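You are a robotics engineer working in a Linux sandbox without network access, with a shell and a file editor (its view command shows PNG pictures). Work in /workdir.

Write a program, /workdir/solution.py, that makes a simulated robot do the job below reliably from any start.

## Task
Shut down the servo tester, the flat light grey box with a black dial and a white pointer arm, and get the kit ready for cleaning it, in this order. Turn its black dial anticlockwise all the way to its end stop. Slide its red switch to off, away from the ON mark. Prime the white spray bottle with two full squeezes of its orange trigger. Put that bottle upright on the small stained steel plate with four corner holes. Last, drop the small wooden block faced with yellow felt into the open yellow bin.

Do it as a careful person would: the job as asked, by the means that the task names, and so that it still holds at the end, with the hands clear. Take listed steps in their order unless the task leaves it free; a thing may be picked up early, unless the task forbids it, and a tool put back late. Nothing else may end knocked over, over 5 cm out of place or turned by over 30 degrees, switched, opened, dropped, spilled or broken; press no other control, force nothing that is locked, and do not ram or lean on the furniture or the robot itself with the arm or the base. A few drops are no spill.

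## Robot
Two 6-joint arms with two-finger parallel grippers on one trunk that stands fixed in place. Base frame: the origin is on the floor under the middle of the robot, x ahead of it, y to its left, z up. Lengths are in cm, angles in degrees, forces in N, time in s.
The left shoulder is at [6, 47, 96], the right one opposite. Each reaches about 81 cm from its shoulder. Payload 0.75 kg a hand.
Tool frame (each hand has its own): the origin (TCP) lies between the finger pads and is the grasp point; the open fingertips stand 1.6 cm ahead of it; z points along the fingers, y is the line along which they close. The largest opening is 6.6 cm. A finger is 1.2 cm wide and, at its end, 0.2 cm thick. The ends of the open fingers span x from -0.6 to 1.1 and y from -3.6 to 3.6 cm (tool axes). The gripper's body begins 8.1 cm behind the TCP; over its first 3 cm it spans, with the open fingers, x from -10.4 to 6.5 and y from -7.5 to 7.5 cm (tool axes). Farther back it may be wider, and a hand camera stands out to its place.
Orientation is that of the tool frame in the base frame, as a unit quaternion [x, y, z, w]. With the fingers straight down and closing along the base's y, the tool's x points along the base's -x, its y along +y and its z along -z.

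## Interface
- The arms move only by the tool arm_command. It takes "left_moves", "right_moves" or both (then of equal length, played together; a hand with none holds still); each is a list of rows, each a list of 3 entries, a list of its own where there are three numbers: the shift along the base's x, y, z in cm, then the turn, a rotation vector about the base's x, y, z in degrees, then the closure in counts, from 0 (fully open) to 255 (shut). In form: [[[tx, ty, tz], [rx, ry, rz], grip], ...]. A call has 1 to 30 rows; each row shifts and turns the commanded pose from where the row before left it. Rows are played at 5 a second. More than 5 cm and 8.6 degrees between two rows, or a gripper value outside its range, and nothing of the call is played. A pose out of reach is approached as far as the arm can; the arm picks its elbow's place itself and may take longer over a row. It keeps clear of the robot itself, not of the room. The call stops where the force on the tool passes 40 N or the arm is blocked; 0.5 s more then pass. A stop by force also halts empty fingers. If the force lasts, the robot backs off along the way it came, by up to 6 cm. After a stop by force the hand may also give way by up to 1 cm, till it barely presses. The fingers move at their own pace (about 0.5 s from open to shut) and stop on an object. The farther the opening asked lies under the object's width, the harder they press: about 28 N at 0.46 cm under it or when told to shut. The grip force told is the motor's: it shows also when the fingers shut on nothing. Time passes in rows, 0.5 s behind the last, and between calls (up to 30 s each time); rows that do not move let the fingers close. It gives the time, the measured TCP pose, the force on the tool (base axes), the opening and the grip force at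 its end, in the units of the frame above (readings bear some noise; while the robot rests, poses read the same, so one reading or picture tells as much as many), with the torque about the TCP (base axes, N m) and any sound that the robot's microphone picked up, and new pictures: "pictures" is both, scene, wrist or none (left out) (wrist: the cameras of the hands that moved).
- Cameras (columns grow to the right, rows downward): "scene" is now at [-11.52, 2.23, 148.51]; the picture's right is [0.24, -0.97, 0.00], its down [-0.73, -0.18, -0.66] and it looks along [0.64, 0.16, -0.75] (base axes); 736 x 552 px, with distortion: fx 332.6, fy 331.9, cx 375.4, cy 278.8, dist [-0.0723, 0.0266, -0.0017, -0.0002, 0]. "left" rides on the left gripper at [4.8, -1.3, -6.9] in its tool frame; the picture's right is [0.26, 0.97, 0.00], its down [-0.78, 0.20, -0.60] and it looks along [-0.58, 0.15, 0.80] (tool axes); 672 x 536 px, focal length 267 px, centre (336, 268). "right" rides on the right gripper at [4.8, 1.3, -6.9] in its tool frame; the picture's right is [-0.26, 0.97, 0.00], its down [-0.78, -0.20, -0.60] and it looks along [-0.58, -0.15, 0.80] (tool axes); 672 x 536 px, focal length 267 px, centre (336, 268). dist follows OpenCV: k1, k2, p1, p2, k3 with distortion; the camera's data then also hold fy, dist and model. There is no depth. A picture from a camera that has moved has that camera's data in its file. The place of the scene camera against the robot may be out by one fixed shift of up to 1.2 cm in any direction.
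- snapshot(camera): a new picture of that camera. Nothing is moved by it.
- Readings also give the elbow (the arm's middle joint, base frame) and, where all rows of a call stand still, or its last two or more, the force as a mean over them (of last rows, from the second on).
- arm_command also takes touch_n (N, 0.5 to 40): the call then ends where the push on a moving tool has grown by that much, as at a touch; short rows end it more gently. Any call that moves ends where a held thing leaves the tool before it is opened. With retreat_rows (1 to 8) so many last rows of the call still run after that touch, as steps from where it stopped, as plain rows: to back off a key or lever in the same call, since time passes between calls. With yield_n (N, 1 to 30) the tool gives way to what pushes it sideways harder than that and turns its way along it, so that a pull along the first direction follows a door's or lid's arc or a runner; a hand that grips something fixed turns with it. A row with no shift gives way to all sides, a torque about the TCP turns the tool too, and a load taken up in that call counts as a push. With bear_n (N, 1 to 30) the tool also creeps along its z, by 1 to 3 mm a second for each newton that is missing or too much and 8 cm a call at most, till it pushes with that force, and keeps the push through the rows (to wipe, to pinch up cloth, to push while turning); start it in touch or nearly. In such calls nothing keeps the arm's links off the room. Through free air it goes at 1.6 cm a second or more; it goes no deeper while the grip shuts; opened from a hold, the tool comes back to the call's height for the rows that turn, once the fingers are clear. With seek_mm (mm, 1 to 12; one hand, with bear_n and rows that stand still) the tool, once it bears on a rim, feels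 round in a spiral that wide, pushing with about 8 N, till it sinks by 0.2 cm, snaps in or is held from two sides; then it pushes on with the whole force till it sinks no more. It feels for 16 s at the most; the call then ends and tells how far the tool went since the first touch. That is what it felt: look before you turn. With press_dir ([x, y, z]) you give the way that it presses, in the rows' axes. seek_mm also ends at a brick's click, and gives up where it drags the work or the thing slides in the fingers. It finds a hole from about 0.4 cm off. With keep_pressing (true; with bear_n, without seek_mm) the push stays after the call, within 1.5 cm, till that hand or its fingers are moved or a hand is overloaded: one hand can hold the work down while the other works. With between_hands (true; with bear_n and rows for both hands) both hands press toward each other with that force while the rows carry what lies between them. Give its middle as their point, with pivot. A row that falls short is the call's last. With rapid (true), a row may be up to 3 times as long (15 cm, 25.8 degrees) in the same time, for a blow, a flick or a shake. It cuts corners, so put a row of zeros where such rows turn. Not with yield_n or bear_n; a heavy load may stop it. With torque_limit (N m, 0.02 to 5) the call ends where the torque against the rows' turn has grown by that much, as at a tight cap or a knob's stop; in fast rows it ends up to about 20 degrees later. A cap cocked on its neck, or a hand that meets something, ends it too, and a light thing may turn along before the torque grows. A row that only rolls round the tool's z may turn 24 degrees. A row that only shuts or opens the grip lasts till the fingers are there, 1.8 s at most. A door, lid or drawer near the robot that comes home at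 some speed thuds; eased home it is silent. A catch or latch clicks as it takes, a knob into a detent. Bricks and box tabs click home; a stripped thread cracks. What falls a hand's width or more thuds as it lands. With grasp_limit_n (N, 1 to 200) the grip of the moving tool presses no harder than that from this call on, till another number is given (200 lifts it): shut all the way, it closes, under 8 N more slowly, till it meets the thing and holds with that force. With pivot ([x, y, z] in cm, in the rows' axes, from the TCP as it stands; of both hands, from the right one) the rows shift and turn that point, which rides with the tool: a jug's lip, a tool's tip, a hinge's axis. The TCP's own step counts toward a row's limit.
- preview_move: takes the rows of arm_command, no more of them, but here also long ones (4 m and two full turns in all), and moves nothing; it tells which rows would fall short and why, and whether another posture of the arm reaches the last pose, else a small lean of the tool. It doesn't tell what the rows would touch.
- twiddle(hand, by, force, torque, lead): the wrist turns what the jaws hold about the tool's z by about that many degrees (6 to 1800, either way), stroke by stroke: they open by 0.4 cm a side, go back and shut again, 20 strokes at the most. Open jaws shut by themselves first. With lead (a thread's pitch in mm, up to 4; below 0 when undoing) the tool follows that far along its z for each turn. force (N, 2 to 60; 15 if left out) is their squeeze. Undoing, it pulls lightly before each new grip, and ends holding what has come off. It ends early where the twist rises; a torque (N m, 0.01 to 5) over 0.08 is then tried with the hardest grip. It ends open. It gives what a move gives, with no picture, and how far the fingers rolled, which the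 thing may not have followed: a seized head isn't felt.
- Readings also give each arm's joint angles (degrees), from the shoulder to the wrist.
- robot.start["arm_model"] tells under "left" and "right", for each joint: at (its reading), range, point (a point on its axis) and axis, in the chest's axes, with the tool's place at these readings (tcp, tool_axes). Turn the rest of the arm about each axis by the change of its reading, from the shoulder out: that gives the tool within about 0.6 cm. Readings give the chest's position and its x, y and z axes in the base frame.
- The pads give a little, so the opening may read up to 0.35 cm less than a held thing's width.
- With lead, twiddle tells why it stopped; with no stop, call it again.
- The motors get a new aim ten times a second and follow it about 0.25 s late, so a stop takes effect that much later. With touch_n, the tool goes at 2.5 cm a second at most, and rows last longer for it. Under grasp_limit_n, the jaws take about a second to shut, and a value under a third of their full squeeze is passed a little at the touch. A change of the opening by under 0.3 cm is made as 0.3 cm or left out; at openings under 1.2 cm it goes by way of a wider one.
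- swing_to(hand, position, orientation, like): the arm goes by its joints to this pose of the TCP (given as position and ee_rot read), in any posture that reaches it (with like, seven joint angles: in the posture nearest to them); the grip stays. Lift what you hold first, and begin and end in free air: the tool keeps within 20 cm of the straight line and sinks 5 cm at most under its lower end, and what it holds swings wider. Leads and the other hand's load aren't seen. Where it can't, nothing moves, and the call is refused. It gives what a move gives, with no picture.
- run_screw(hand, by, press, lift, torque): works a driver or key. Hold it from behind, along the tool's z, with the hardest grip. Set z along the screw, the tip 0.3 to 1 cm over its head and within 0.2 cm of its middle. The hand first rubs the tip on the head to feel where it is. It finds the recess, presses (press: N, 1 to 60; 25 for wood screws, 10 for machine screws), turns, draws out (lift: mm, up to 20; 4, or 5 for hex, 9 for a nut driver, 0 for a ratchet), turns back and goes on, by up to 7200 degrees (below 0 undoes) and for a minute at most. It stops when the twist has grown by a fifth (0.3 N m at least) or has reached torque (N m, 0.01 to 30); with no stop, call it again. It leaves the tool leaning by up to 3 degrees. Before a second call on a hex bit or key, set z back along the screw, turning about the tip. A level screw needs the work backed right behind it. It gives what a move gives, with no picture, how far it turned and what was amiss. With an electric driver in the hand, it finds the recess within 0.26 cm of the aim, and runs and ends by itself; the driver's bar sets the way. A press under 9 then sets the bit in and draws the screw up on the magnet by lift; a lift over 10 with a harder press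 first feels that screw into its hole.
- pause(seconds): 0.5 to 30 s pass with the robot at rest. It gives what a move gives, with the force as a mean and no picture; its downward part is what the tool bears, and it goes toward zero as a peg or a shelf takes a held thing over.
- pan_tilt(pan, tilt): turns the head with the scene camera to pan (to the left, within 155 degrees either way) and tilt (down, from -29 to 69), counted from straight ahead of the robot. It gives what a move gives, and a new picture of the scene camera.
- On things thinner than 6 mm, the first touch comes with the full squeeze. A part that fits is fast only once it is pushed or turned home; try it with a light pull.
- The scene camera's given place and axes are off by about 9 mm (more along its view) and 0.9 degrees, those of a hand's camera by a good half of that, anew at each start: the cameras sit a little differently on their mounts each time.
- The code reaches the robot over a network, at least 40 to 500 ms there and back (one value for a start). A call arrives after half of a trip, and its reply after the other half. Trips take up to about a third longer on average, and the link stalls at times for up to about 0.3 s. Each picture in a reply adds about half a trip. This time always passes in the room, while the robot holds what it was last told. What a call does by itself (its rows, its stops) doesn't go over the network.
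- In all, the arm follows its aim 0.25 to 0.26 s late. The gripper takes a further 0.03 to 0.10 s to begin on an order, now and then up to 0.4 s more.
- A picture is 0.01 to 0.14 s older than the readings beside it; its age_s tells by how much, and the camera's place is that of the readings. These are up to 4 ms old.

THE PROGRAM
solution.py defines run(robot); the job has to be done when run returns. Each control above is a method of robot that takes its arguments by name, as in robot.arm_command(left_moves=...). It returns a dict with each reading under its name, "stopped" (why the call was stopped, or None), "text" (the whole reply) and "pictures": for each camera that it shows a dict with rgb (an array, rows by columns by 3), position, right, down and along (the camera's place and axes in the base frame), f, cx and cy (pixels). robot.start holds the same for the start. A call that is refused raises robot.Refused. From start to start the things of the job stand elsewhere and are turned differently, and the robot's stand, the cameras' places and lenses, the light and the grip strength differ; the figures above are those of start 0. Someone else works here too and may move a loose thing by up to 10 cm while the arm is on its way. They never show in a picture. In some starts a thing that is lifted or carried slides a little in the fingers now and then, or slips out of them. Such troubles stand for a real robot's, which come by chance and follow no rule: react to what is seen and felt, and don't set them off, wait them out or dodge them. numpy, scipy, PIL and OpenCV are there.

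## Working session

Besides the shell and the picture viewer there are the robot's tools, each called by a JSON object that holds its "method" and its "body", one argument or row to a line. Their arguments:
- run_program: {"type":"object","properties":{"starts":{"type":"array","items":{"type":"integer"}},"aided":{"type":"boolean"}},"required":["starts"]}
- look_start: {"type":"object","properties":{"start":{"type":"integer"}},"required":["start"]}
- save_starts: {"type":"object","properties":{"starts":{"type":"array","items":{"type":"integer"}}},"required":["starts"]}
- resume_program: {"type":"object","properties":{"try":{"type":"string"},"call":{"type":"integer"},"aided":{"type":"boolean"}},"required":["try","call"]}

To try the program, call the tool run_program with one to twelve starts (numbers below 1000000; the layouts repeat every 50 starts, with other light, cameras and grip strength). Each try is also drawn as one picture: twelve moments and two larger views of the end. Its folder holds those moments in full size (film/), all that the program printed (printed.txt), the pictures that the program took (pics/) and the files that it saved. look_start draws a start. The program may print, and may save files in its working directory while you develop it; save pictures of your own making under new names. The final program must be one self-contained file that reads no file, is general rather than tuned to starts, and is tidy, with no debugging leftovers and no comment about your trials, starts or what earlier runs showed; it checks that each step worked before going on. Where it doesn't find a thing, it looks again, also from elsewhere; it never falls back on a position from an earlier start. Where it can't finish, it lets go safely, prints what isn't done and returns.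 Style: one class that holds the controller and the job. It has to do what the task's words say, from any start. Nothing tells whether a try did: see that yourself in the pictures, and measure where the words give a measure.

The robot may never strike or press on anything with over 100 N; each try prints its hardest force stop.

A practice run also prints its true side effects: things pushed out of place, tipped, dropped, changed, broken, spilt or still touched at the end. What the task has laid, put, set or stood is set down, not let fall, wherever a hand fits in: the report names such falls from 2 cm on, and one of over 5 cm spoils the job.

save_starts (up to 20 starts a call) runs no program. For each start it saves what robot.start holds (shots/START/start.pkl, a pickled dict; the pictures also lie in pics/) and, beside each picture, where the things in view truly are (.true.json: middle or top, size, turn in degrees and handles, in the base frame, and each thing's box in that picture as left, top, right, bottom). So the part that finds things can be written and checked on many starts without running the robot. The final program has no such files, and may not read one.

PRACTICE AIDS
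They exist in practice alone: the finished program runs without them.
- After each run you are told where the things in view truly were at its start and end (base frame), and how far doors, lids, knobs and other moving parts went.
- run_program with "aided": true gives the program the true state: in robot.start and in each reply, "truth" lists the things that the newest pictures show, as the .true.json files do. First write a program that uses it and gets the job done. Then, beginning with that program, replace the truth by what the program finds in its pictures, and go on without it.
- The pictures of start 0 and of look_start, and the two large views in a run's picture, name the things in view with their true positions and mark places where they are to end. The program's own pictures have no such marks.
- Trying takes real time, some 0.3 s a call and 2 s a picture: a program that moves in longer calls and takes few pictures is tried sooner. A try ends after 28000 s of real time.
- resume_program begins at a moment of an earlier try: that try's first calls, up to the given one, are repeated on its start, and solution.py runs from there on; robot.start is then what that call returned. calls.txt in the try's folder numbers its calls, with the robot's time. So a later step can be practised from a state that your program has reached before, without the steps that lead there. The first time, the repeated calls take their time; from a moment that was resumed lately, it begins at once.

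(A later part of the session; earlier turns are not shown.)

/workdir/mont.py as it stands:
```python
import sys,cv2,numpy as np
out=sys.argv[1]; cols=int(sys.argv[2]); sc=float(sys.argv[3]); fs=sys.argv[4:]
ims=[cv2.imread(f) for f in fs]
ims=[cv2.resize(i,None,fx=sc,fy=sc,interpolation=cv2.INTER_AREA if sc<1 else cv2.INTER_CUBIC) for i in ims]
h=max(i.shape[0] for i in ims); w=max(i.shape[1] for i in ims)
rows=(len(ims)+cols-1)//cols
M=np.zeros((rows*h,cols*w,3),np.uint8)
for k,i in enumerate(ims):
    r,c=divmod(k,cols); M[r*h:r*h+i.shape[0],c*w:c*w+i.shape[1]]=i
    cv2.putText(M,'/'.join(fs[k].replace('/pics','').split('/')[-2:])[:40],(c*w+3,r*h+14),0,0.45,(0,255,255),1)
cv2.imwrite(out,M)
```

View /workdir/m.png

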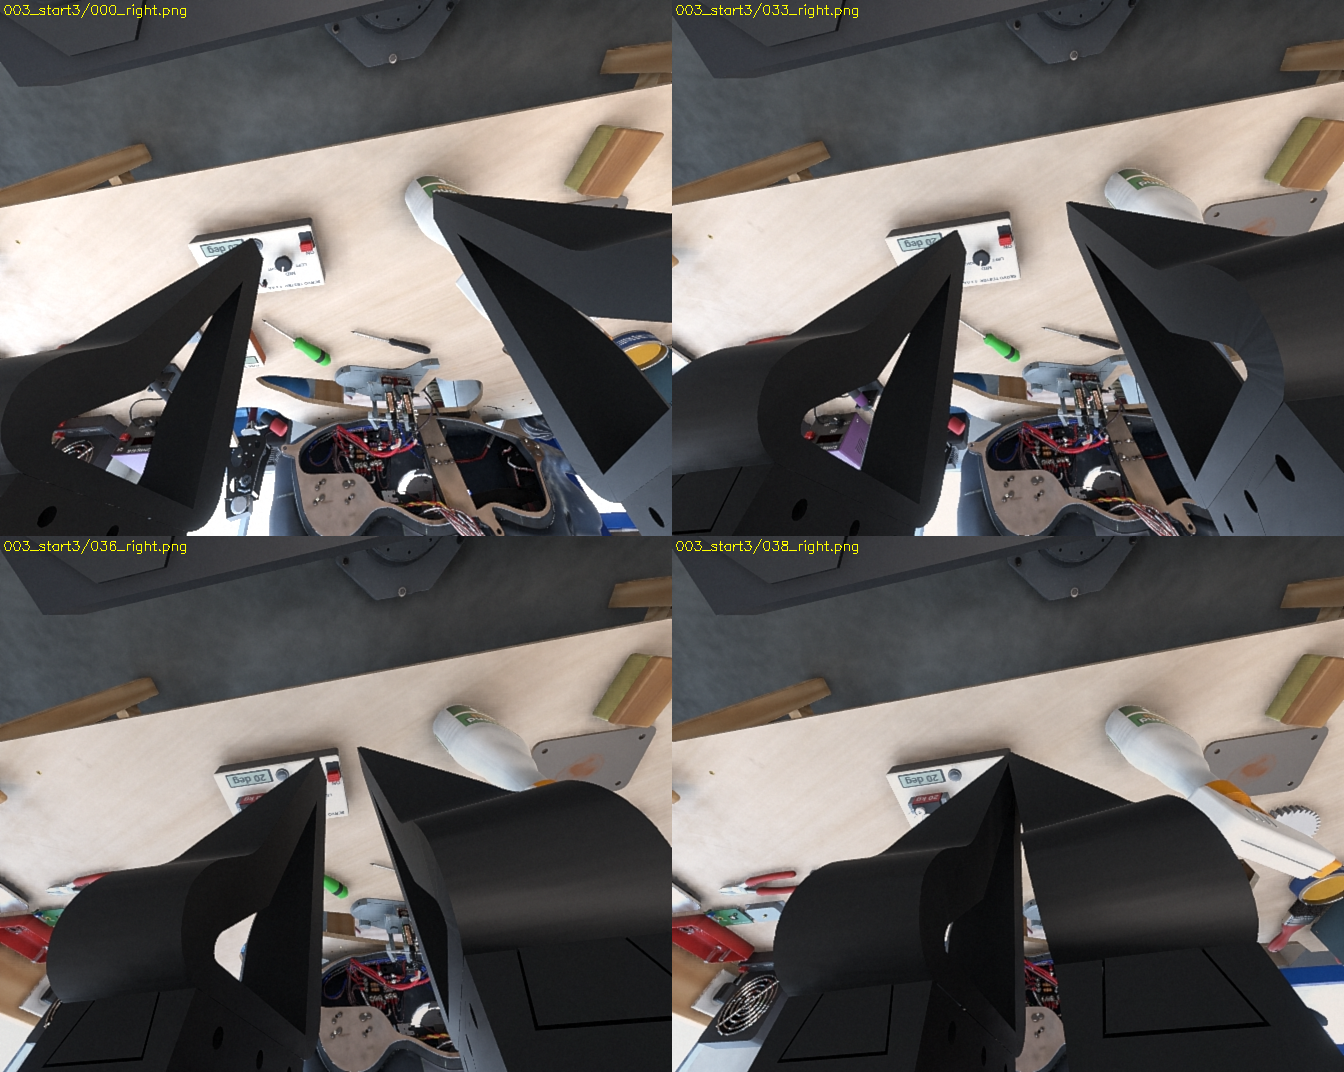

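View /workdir/runs/003_start3/film.png

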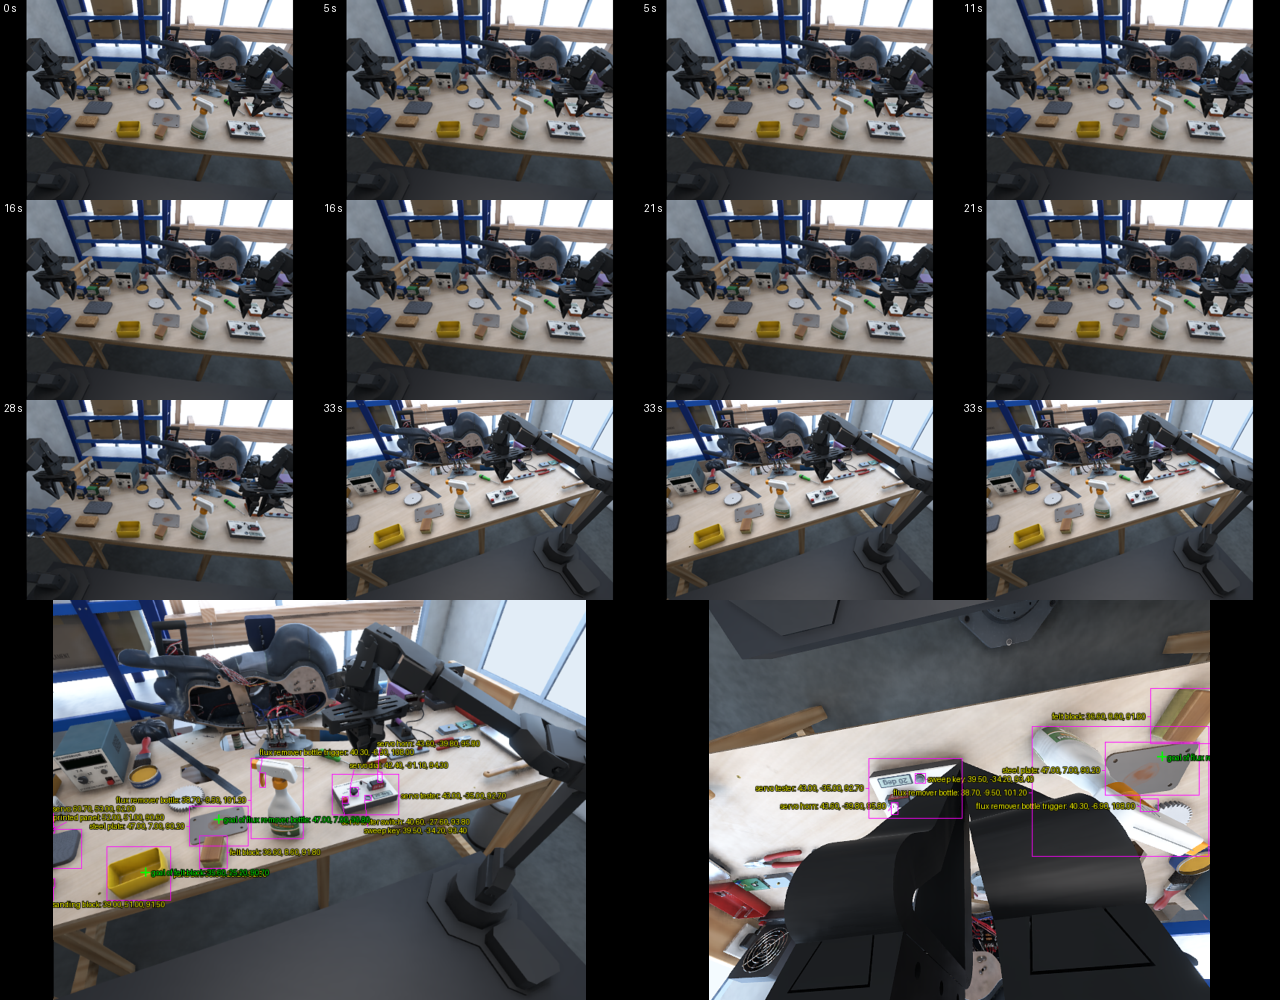

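```bash
mkdir -p /workdir/dev; cd /workdir; cat > dev/kin.py <<'E'
import numpy as np
from scipy.spatial.transform import Rotation as Ro
def rx(a): return Ro.from_euler('x',a,degrees=True).as_matrix()
def ry(a): return Ro.from_euler('y',a,degrees=True).as_matrix()
def rz(a): return Ro.from_euler('z',a,degrees=True).as_matrix()
C=np.array([[0,0,1.],[0,1,0],[-1,0,0]])
SH={'left':np.array([6,47,96.]),'right':np.array([6,-47,96.])}
SG={'left':-1,'right':1}
LO=np.array([-175,-104,2,-175,-105,-175.]);HI=np.array([175,70,178,175,126,175.])
def tool(heading,lean,roll=0): return rz(heading)@ry(-lean)@np.diag([-1.,1,-1])@rz(roll)
def fk(h,q):
    s=SG[h]; A=rz(s*q[0]); e=SH[h]+A@ry(q[1])@[6,0,30]; F=A@ry(q[1]+q[2]-90); w=e+F@[30,0,0]
    R=F@rx(s*q[3])@ry(q[4])@rx(s*q[5])@C
    return w+20*R[:,2],R,e,w
def ik(h,p,R,flip=False):
    s=SG[h]; w=np.asarray(p)-20*R[:,2]-SH[h]; psi=np.degrees(np.arctan2(w[1],w[0])); r=np.hypot(w[0],w[1]); d=np.linalg.norm(w); L1=np.hypot(6,30)
    if d>L1+30: return None
    a=np.degrees(np.arccos((L1**2+d*d-900)/(2*L1*d))); b=np.degrees(np.arccos((900+d*d-L1**2)/(60*d))); el=np.degrees(np.arctan2(w[2],r))
    q2=90-(el+a)-np.degrees(np.arctan2(6,30)); q4=90-(el-b)-q2
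    M=(rz(psi)@ry(q2+q4-90)).T@R@C.T
    a,b,c=Ro.from_matrix(M).as_euler('XYX',degrees=True)
    if flip: a,b,c=(a+360)%360-180,-b,(c+360)%360-180
    return np.array([s*psi,q2,q4,s*a,b,s*c])
def margin(q): return -99 if q is None else min((q-LO).min(),(HI-q).min())
class Dev:
    def __init__(s,robot): s.r=robot; s.last=robot.start; s.grip={'left':0,'right':0}; s.truth={}; s.note(robot.start)
    def note(s,r):
        if 'right_position' in r: s.last=r
        for t in r.get('truth',[]): s.truth[t['name']]=t
        return r
    def pose(s,h): return np.array(s.last[h+'_position']),Ro.from_quat(s.last[h+'_ee_rot']).as_matrix()
    def q(s,h): return np.delete(s.last[h+'_joint angles'],2)
    def show(s,h,tag=''):
        r=s.last; print(tag,r['time'],r['stopped'],r[h+'_position'],r[h+'_ee_rot'],'F',r[h+'_force'],'T',r[h+'_torque'],'gap',r[h+'_finger_gap'],r[h+'_gripper_force'],s.q(h),flush=True)
    def rows(s,h,rows,**k):
        for i in range(0,len(rows),30):
            r=s.note(s.r.arm_command(**{h+'_moves':rows[i:i+30]},**k))
            if r['stopped']: break
        return r
    def line(s,h,p,R=None,v=3.,w=6.,**k):
        p0,R0=s.pose(h); d=np.asarray(p)-p0; rv=np.zeros(3) if R is None else Ro.from_matrix(R@R0.T).as_rotvec(degrees=True)
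        n=int(max(1,np.ceil(np.linalg.norm(d)/v),np.ceil(np.linalg.norm(rv)/w)))
        return s.rows(h,[[(d/n).tolist(),(rv/n).tolist(),s.grip[h]]]*n,**k)
    def joint(s,h,p,R,**k):
        q0=s.q(h); c=[q for q in (ik(h,p,R),ik(h,p,R,True)) if margin(q)>0]
        if not c: print('unreachable',p,ik(h,p,R)); return None
        q1=min(c,key=lambda q:abs(q-q0).max())
        for n in range(1,200):
            P=[fk(h,q0+(q1-q0)*i/n)[:2] for i in range(n+1)]
            rows=[[(b[0]-a[0]).tolist(),Ro.from_matrix(b[1]@a[1].T).as_rotvec(degrees=True).tolist(),s.grip[h]] for a,b in zip(P,P[1:])]
            if max(np.linalg.norm(r[0]) for r in rows)<4 and max(np.linalg.norm(r[1]) for r in rows)<7.5 and abs(q1-q0).max()/n<10: break
        return s.rows(h,rows,**k)
    def close(s,h,g,**k):
        s.grip[h]=g; return s.rows(h,[[[0,0,0],[0,0,0],g]],**k)
    def snap(s,c): return s.note(s.r.snapshot(camera=c))['pictures'][c]
E
cat > solution.py <<'E'
import sys; sys.path.insert(0,'/workdir/dev')
from kin import *
def run(robot):
    D=Dev(robot); h='right'
    print(fk(h,D.q(h))[0], D.pose(h)[0], ik(h,*D.pose(h)), D.q(h))
    dial=np.array(D.truth['servo dial']['centre'])
    for off,hd,lean,roll in [((0,0,14),0,0,0),((0,0,8),0,0,0),((0,0,4),0,0,0),((0,0,4),0,0,45),((0,0,4),0,0,-60),((0,0,4),0,0,90),((0,0,4),0,0,150),((0,0,5),0,0,0),((-3,0,5),0,25,0),((-5,0,4),0,45,0),((-5,-5,5),30,35,0),((-3,0,15),0,25,0)]:
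        D.joint(h,dial+off,tool(hd,lean,roll)); D.line(h,dial+off,tool(hd,lean,roll),pictures='wrist'); D.show(h,str((off,hd,lean,roll)))
    b=D.truth['flux remover bottle']; c=np.array(b['centre']); c[2]=107.5
    D.joint(h,[25,-40,115],tool(30,45))
    for dist,hd,lean,dz in [(14,10,60,0),(8,10,60,0),(8,0,90,0),(5,0,90,0),(12,0,90,-6),(12,30,60,0),(12,60,60,0),(12,90,60,0),(12,60,45,2)]:
        R=tool(hd,lean); p=c-dist*R[:,2]+[0,0,dz]
        if D.joint(h,p,R): D.line(h,p,R,pictures='wrist'); D.show(h,str((dist,hd,lean)))
E
python3 - <<'E'
import sys; sys.path.insert(0,'dev')
from kin import *
c=np.array([47.3,-9.1,107.5])
for dist,hd,lean,dz in [(14,10,60,0),(8,10,60,0),(8,0,90,0),(5,0,90,0),(12,0,90,-6),(12,30,60,0),(12,60,60,0),(12,90,60,0),(12,60,45,2)]:
    R=tool(hd,lean); p=c-dist*R[:,2]+[0,0,dz]; print(ik('right',p,R).round())
E
```

```text
[ 69.  -2.  95. -58.  62.  77.]
[ 63.   4.  93. -58.  54.  77.]
[  71.   17.  104. -100.   74.  123.]
[  67.   19.  101. -102.   70.  122.]
[ 76.  22. 110. -99.  80. 133.]
[ 54. -12. 108. -41.  33.  48.]
[ 27. -10. 105.  48.  39. -59.]
[ 14.  13.  78.  59.  78. -84.]
[ 31.  -0.  79.  22.  62. -32.]
```

{"method": "run_program", "body": {
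  "starts": [8],
  "aided": true
}}

```text
start 8: the program ran to its end; ended at 69 s after 43 calls; force stops 0; side effects: none; picture: runs/004_start8/film.png
truly, at the start (base frame, cm): servo dial middle [42.4, -31.1, 94.3], turned to 80.0 degrees (shut 0.0, open 120.0); servo tester switch middle [40.6, -27.6, 93.8], slid to 1.0 (shut 0.0, open 1.0); flux remover bottle trigger middle [47.3, -6.0, 108.0], turned to -0.0 degrees (shut 0.0, open 20.0); flux remover bottle middle [47.3, -9.1, 101.2], turned -90.0 degrees; steel plate middle [46.1, 5.9, 90.2], turned -77.0 degrees; felt block middle [34.0, 7.3, 91.8], turned -83.0 degrees; parts bin middle [37.2, 32.4, 92.6], turned -72.0 degrees; sanding block middle [39.0, 51.0, 91.5], turned -85.0 degrees; sweep key middle [39.5, -34.2, 93.4], slid to -0.0 (shut 0.0, open 0.2); vice jaw middle [31.1, 72.0, 97.0], slid to 0.0 (shut 0.0, open 8.0); servo tester middle [43.0, -35.0, 92.7], turned -90.0 degrees; servo horn middle [43.6, -39.8, 95.8], turned to 20.1 degrees (shut -70.0, open 70.0); vice screw bar middle [23.6, 72.0, 94.6], turned to 0.0 degrees (shut 0.0, open 200.0); printed panel middle [52.0, 51.0, 90.6], turned -87.0 degrees; servo middle [60.6, 53.0, 92.0], turned -96.0 degrees; servo middle [60.6, 60.5, 92.0], turned -88.0 degrees
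truly, at the end (base frame, cm): servo dial middle [42.4, -31.1, 94.3], turned to 80.0 degrees (shut 0.0, open 120.0); servo tester switch middle [40.6, -27.6, 93.8], slid to 1.0 (shut 0.0, open 1.0); flux remover bottle trigger middle [47.3, -6.0, 108.0], turned to -0.0 degrees (shut 0.0, open 20.0); flux remover bottle middle [47.3, -9.1, 101.2], turned -90.0 degrees; steel plate middle [46.1, 5.9, 90.2], turned -77.0 degrees; felt block middle [34.0, 7.3, 91.8], turned -83.0 degrees; parts bin middle [37.2, 32.4, 92.6], turned -72.0 degrees; sanding block middle [39.0, 51.0, 91.5], turned -85.0 degrees; sweep key middle [39.5, -34.2, 93.4], slid to -0.0 (shut 0.0, open 0.2); vice jaw middle [31.1, 72.0, 97.0], slid to 0.0 (shut 0.0, open 8.0); servo tester middle [43.0, -35.0, 92.7], turned -90.0 degrees; servo horn middle [43.6, -39.8, 95.8], turned to 20.0 degrees (shut -70.0, open 70.0); vice screw bar middle [23.6, 72.0, 94.6], turned to 0.0 degrees (shut 0.0, open 200.0); printed panel middle [52.0, 51.0, 90.6], turned -87.0 degrees; screwdriver middle [65.6, -17.3, 90.6], turned -119.0 degrees; screwdriver middle [62.3, -34.8, 91.0], turned -145.0 degrees
truly, parts that move: servo dial turns from 0 (shut) to 120 (open) degrees: 80 at the start, 80 to 80 on the way, 80 at the end; servo tester switch slides from 0 (shut) to 10 (open) mm: 10 at the start, 10 to 10 on the way, 10 at the end; flux remover bottle trigger turns from 0 (shut) to 20 (open) degrees: -0 at the start, -0 to -0 on the way, -0 at the end; sweep key slides from 0 (shut) to 2 (open) mm: -0 at the start, -0 to -0 on the way, -0 at the end; vice jaw slides from 0 (shut) to 80 (open) mm: 0 at the start, 0 to 0 on the way, 0 at the end; servo horn turns from -70 (shut) to 70 (open) degrees: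 20.1 at the start, 20 to 20.1 on the way, 20 at the end; vice screw bar turns from 0 (shut) to 200 (open) degrees: 0 at the start, 0 to 0 on the way, 0 at the end; test key slides from 0 (shut) to 2 (open) mm: -0 at the start, -0 to -0 on the way, -0 at the end
0.17, 0.02] gap 6.61 0.2 [ 24.    9.2  93.5  -0.4  77.8 174.3]
((0, 0, 5), 0, 0, 0) 28.3 None [42.68, -30.93, 99.02] [-0.003, 1.0, 0.001, -0.004] F [8.9, 2.8, 5.5] T [0.0, 0.27, -0.04] gap 6.61 0.0 [23.5  9.3 91.5  0.3 79.6 23.1]
((-3, 0, 5), 0, 25, 0) 30.7 None [39.32, -31.03, 99.28] [-0.003, 0.976, -0.001, 0.217] F [11.6, 9.6, 2.0] T [-0.27, 0.23, -0.04] gap 6.61 0.2 [ 32.8  -9.3 117.1 -17.   52.   40.5]
((-5, 0, 4), 0, 45, 0) 33.1 None [37.33, -31.19, 98.6] [-0.001, 0.921, 0.003, 0.39] F [7.3, 6.1, 1.8] T [-0.18, 0.16, -0.23] gap 6.61 0.1 [ 42.8 -17.7 135.3 -52.4  37.5  78.5]
((-5, -5, 5), 30, 35, 0) 36.8 None [37.34, -36.09, 99.17] [-0.246, 0.922, 0.08, 0.288] F [2.7, 1.7, -7.7] T [-0.06, 0.37, 0.09] gap 6.61 0.2 [ 13.3 -22.5 132.9  16.2  37.2 -26.7]
((-3, 0, 15), 0, 25, 0) 39.8 None [39.58, -30.99, 109.69] [0.001, 0.975, -0.006, 0.222] F [-2.6, -1.6, 2.5] T [-0.01, -0.12, 0.03] gap 6.61 0.0 [ 33.  -11.7  99.6 -15.   71.2  35.3]
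(14, 10, 60) 46.5 None [35.2, -10.93, 114.49] [-0.08, 0.86, 0.045, 0.502] F [-6.0, -12.1, -5.9] T [-0.16, -0.06, -0.27] gap 6.61 0.1 [ 69.8  -1.6  95.  -58.1  61.9  76.8]
(8, 10, 60) 48.5 None [40.52, -10.29, 111.56] [-0.074, 0.862, 0.044, 0.499] F [-8.8, -12.7, -4.7] T [-0.17, 0.06, -0.32] gap 6.61 0.0 [ 62.6   4.4  93.1 -58.2  54.   76.8]
(8, 0, 90) 51.2 None [39.22, -8.97, 107.69] [-0.001, 0.704, 0.004, 0.71] F [1.9, 2.0, 4.3] T [-0.06, 0.16, 0.34] gap 6.61 0.1 [  70.7   16.9  104.1 -100.7   73.5  122.8]
(5, 0, 90) 53.0 None [42.35, -9.07, 107.33] [-0.004, 0.709, -0.002, 0.705] F [-7.1, -11.6, 0.2] T [0.12, -0.07, -0.34] gap 6.61 0.0 [  66.6   18.8  101.3 -102.    69.6  121.6]
(12, 0, 90) 55.2 None [35.27, -9.22, 101.48] [0.001, 0.706, -0.002, 0.708] F [2.0, 3.2, 4.5] T [-0.06, 0.05, 0.19] gap 6.61 0.1 [ 76.2  22.  110.3 -99.4  80.1 133. ]
(12, 30, 60) 59.0 None [38.38, -14.11, 113.4] [-0.224, 0.837, 0.13, 0.481] F [0.2, 2.8, -7.5] T [-0.04, -0.05, -0.03] gap 6.61 0.0 [ 54.2 -11.2 107.2 -40.1  33.1  47.9]
(12, 60, 60) 63.1 None [42.23, -18.24, 113.84] [-0.435, 0.748, 0.249, 0.436] F [-1.9, -3.1, 3.1] T [0.01, 0.2, 0.29] gap 6.61 0.0 [  26.6   -9.5  104.9 -131.9  -39.8  120.8]
(12, 90, 60) 65.7 None [47.31, -19.48, 113.56] [0.613, -0.611, -0.356, -0.353] F [-9.2, -0.8, -2.3] T [-0.12, 0.01, -0.02] gap 6.61 0.2 [  13.8   13.2   77.4 -120.5  -78.    96.4]
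(12, 60, 45) 68.5 None [43.16, -16.52, 118.25] [-0.462, 0.799, 0.189, 0.335] F [14.4, 7.5, 9.9] T [-0.13, 0.26, 0.17] gap 6.61 0.0 [  31.4   -0.5   78.4 -157.8  -62.2  148. ]
```

```bash
cd /workdir; ls runs/004_start8/pics/*png; python3 mont.py m.png 3 0.8 $(ls runs/004_start8/pics/*right.png | sed -n 2,13p);  python3 mont.py m2.png 3 0.8 $(ls runs/004_start8/pics/*right.png | sed -n 14,22p)
```

```text
runs/004_start8/pics/000_left.png
runs/004_start8/pics/000_right.png
runs/004_start8/pics/000_scene.png
runs/004_start8/pics/002_right.png
runs/004_start8/pics/004_right.png
runs/004_start8/pics/007_right.png
runs/004_start8/pics/009_right.png
runs/004_start8/pics/012_right.png
runs/004_start8/pics/015_right.png
runs/004_start8/pics/017_right.png
runs/004_start8/pics/020_right.png
runs/004_start8/pics/022_right.png
runs/004_start8/pics/024_right.png
runs/004_start8/pics/027_right.png
runs/004_start8/pics/030_right.png
runs/004_start8/pics/034_right.png
runs/004_start8/pics/036_right.png
runs/004_start8/pics/038_right.png
runs/004_start8/pics/041_right.png
runs/004_start8/pics/043_right.png
runs/004_start8/pics/046_right.png
runs/004_start8/pics/048_right.png
runs/004_start8/pics/051_right.png
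runs/004_start8/pics/053_right.png
```

View /workdir/m.png

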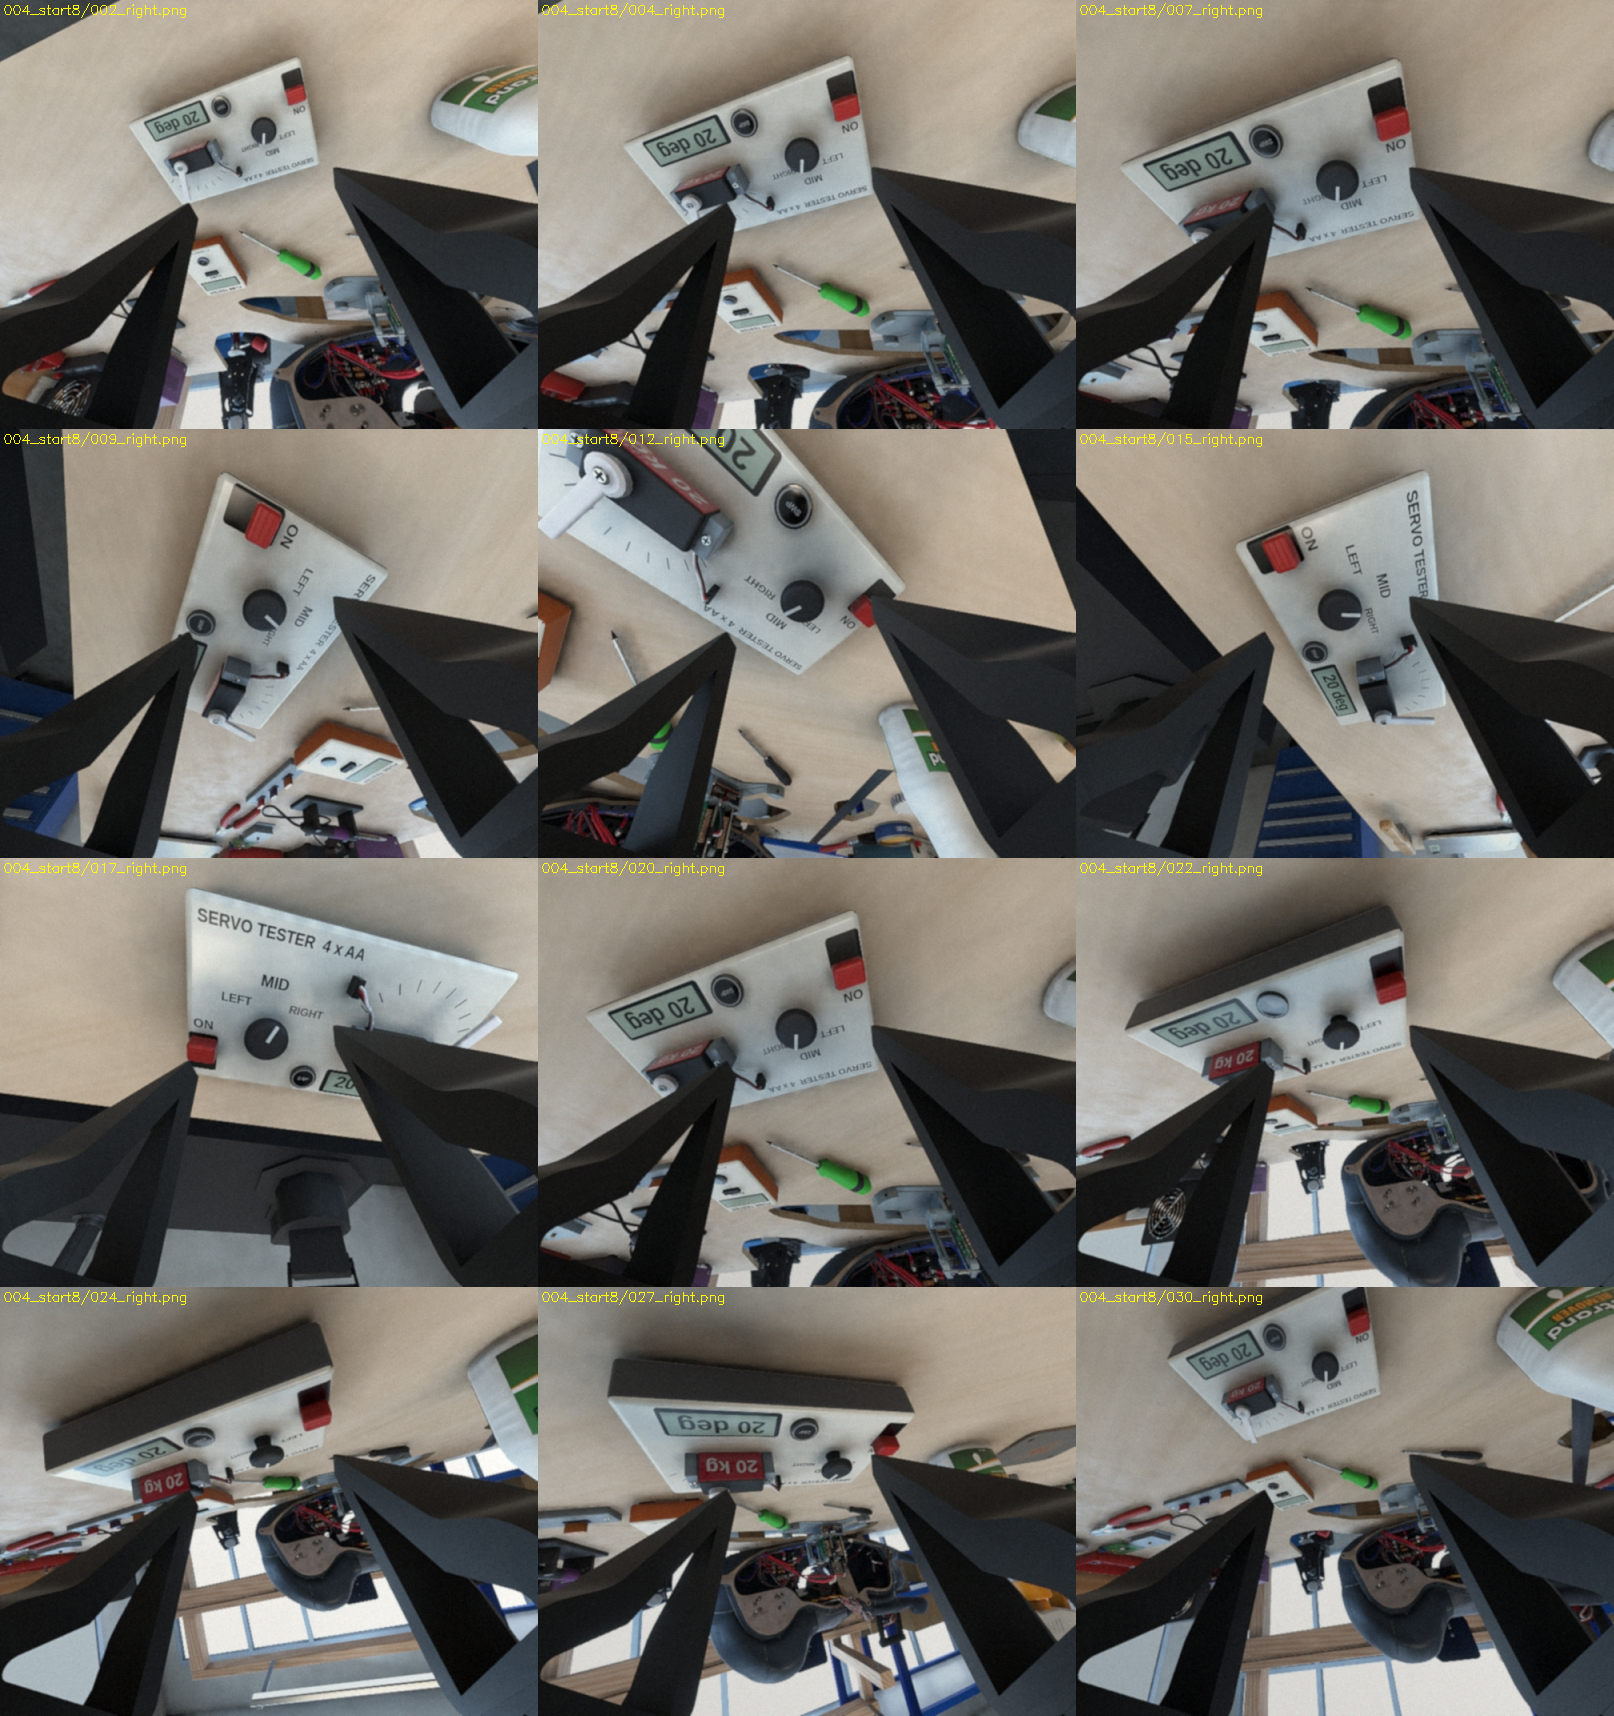

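View /workdir/m2.png

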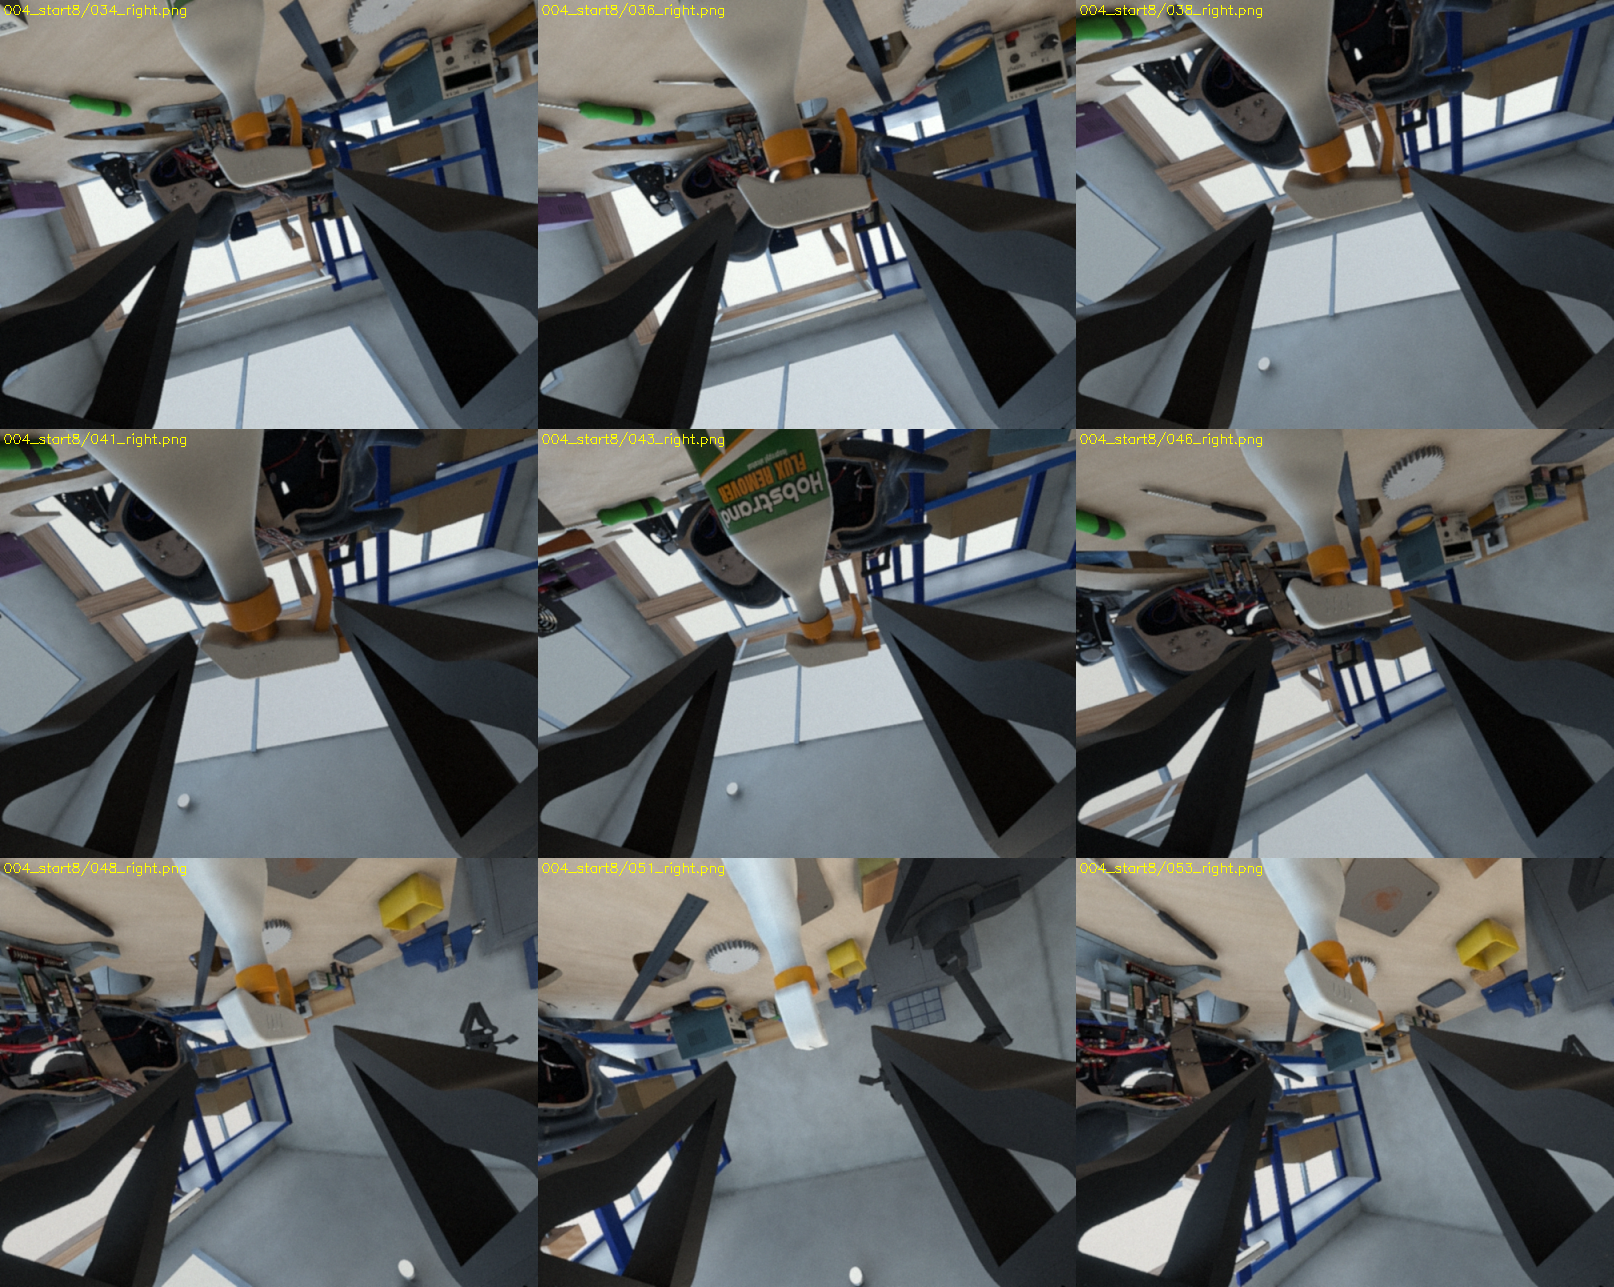

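```bash
cd /workdir; cat > dev/zoom.py <<'E'
import sys,cv2,numpy as np
# zoom.py out scale file:l,t,r,b ...
out=sys.argv[1]; S=int(sys.argv[2]); ims=[]
for a in sys.argv[3:]:
    f,b=a.split(':'); l,t,r,bt=map(int,b.split(',')); im=cv2.imread(f)[t:bt,l:r]
    im=cv2.resize(im,None,fx=S,fy=S,interpolation=cv2.INTER_CUBIC)
    for x in range((l+19)//20*20,r,20):
        X=int((x-l+.5)*S); cv2.line(im,(X,0),(X,8),(0,255,255)); cv2.putText(im,str(x),(X+2,18),0,.4,(0,255,255))
    for y in range((t+19)//20*20,bt,20):
        Y=int((y-t+.5)*S); cv2.line(im,(0,Y),(8,Y),(0,255,255)); cv2.putText(im,str(y),(9,Y+4),0,.4,(0,255,255))
        for x in range((l+19)//20*20,r,20): cv2.circle(im,(int((x-l+.5)*S),Y),1,(255,255,0),-1)
    ims.append(im)
h=max(i.shape[0] for i in ims)
cv2.imwrite(out,np.hstack([cv2.copyMakeBorder(i,0,h-i.shape[0],0,4,0) for i in ims]))
E
P=runs/004_start8/pics; python3 dev/zoom.py m.png 4 $P/004_right.png:90,50,440,300;  python3 dev/zoom.py m2.png 4 $P/041_right.png:230,130,450,330 $P/036_right.png:230,120,440,300; python3 dev/zoom.py m3.png 4 $P/024_right.png:40,30,440,280
```

```text
(no output)
```

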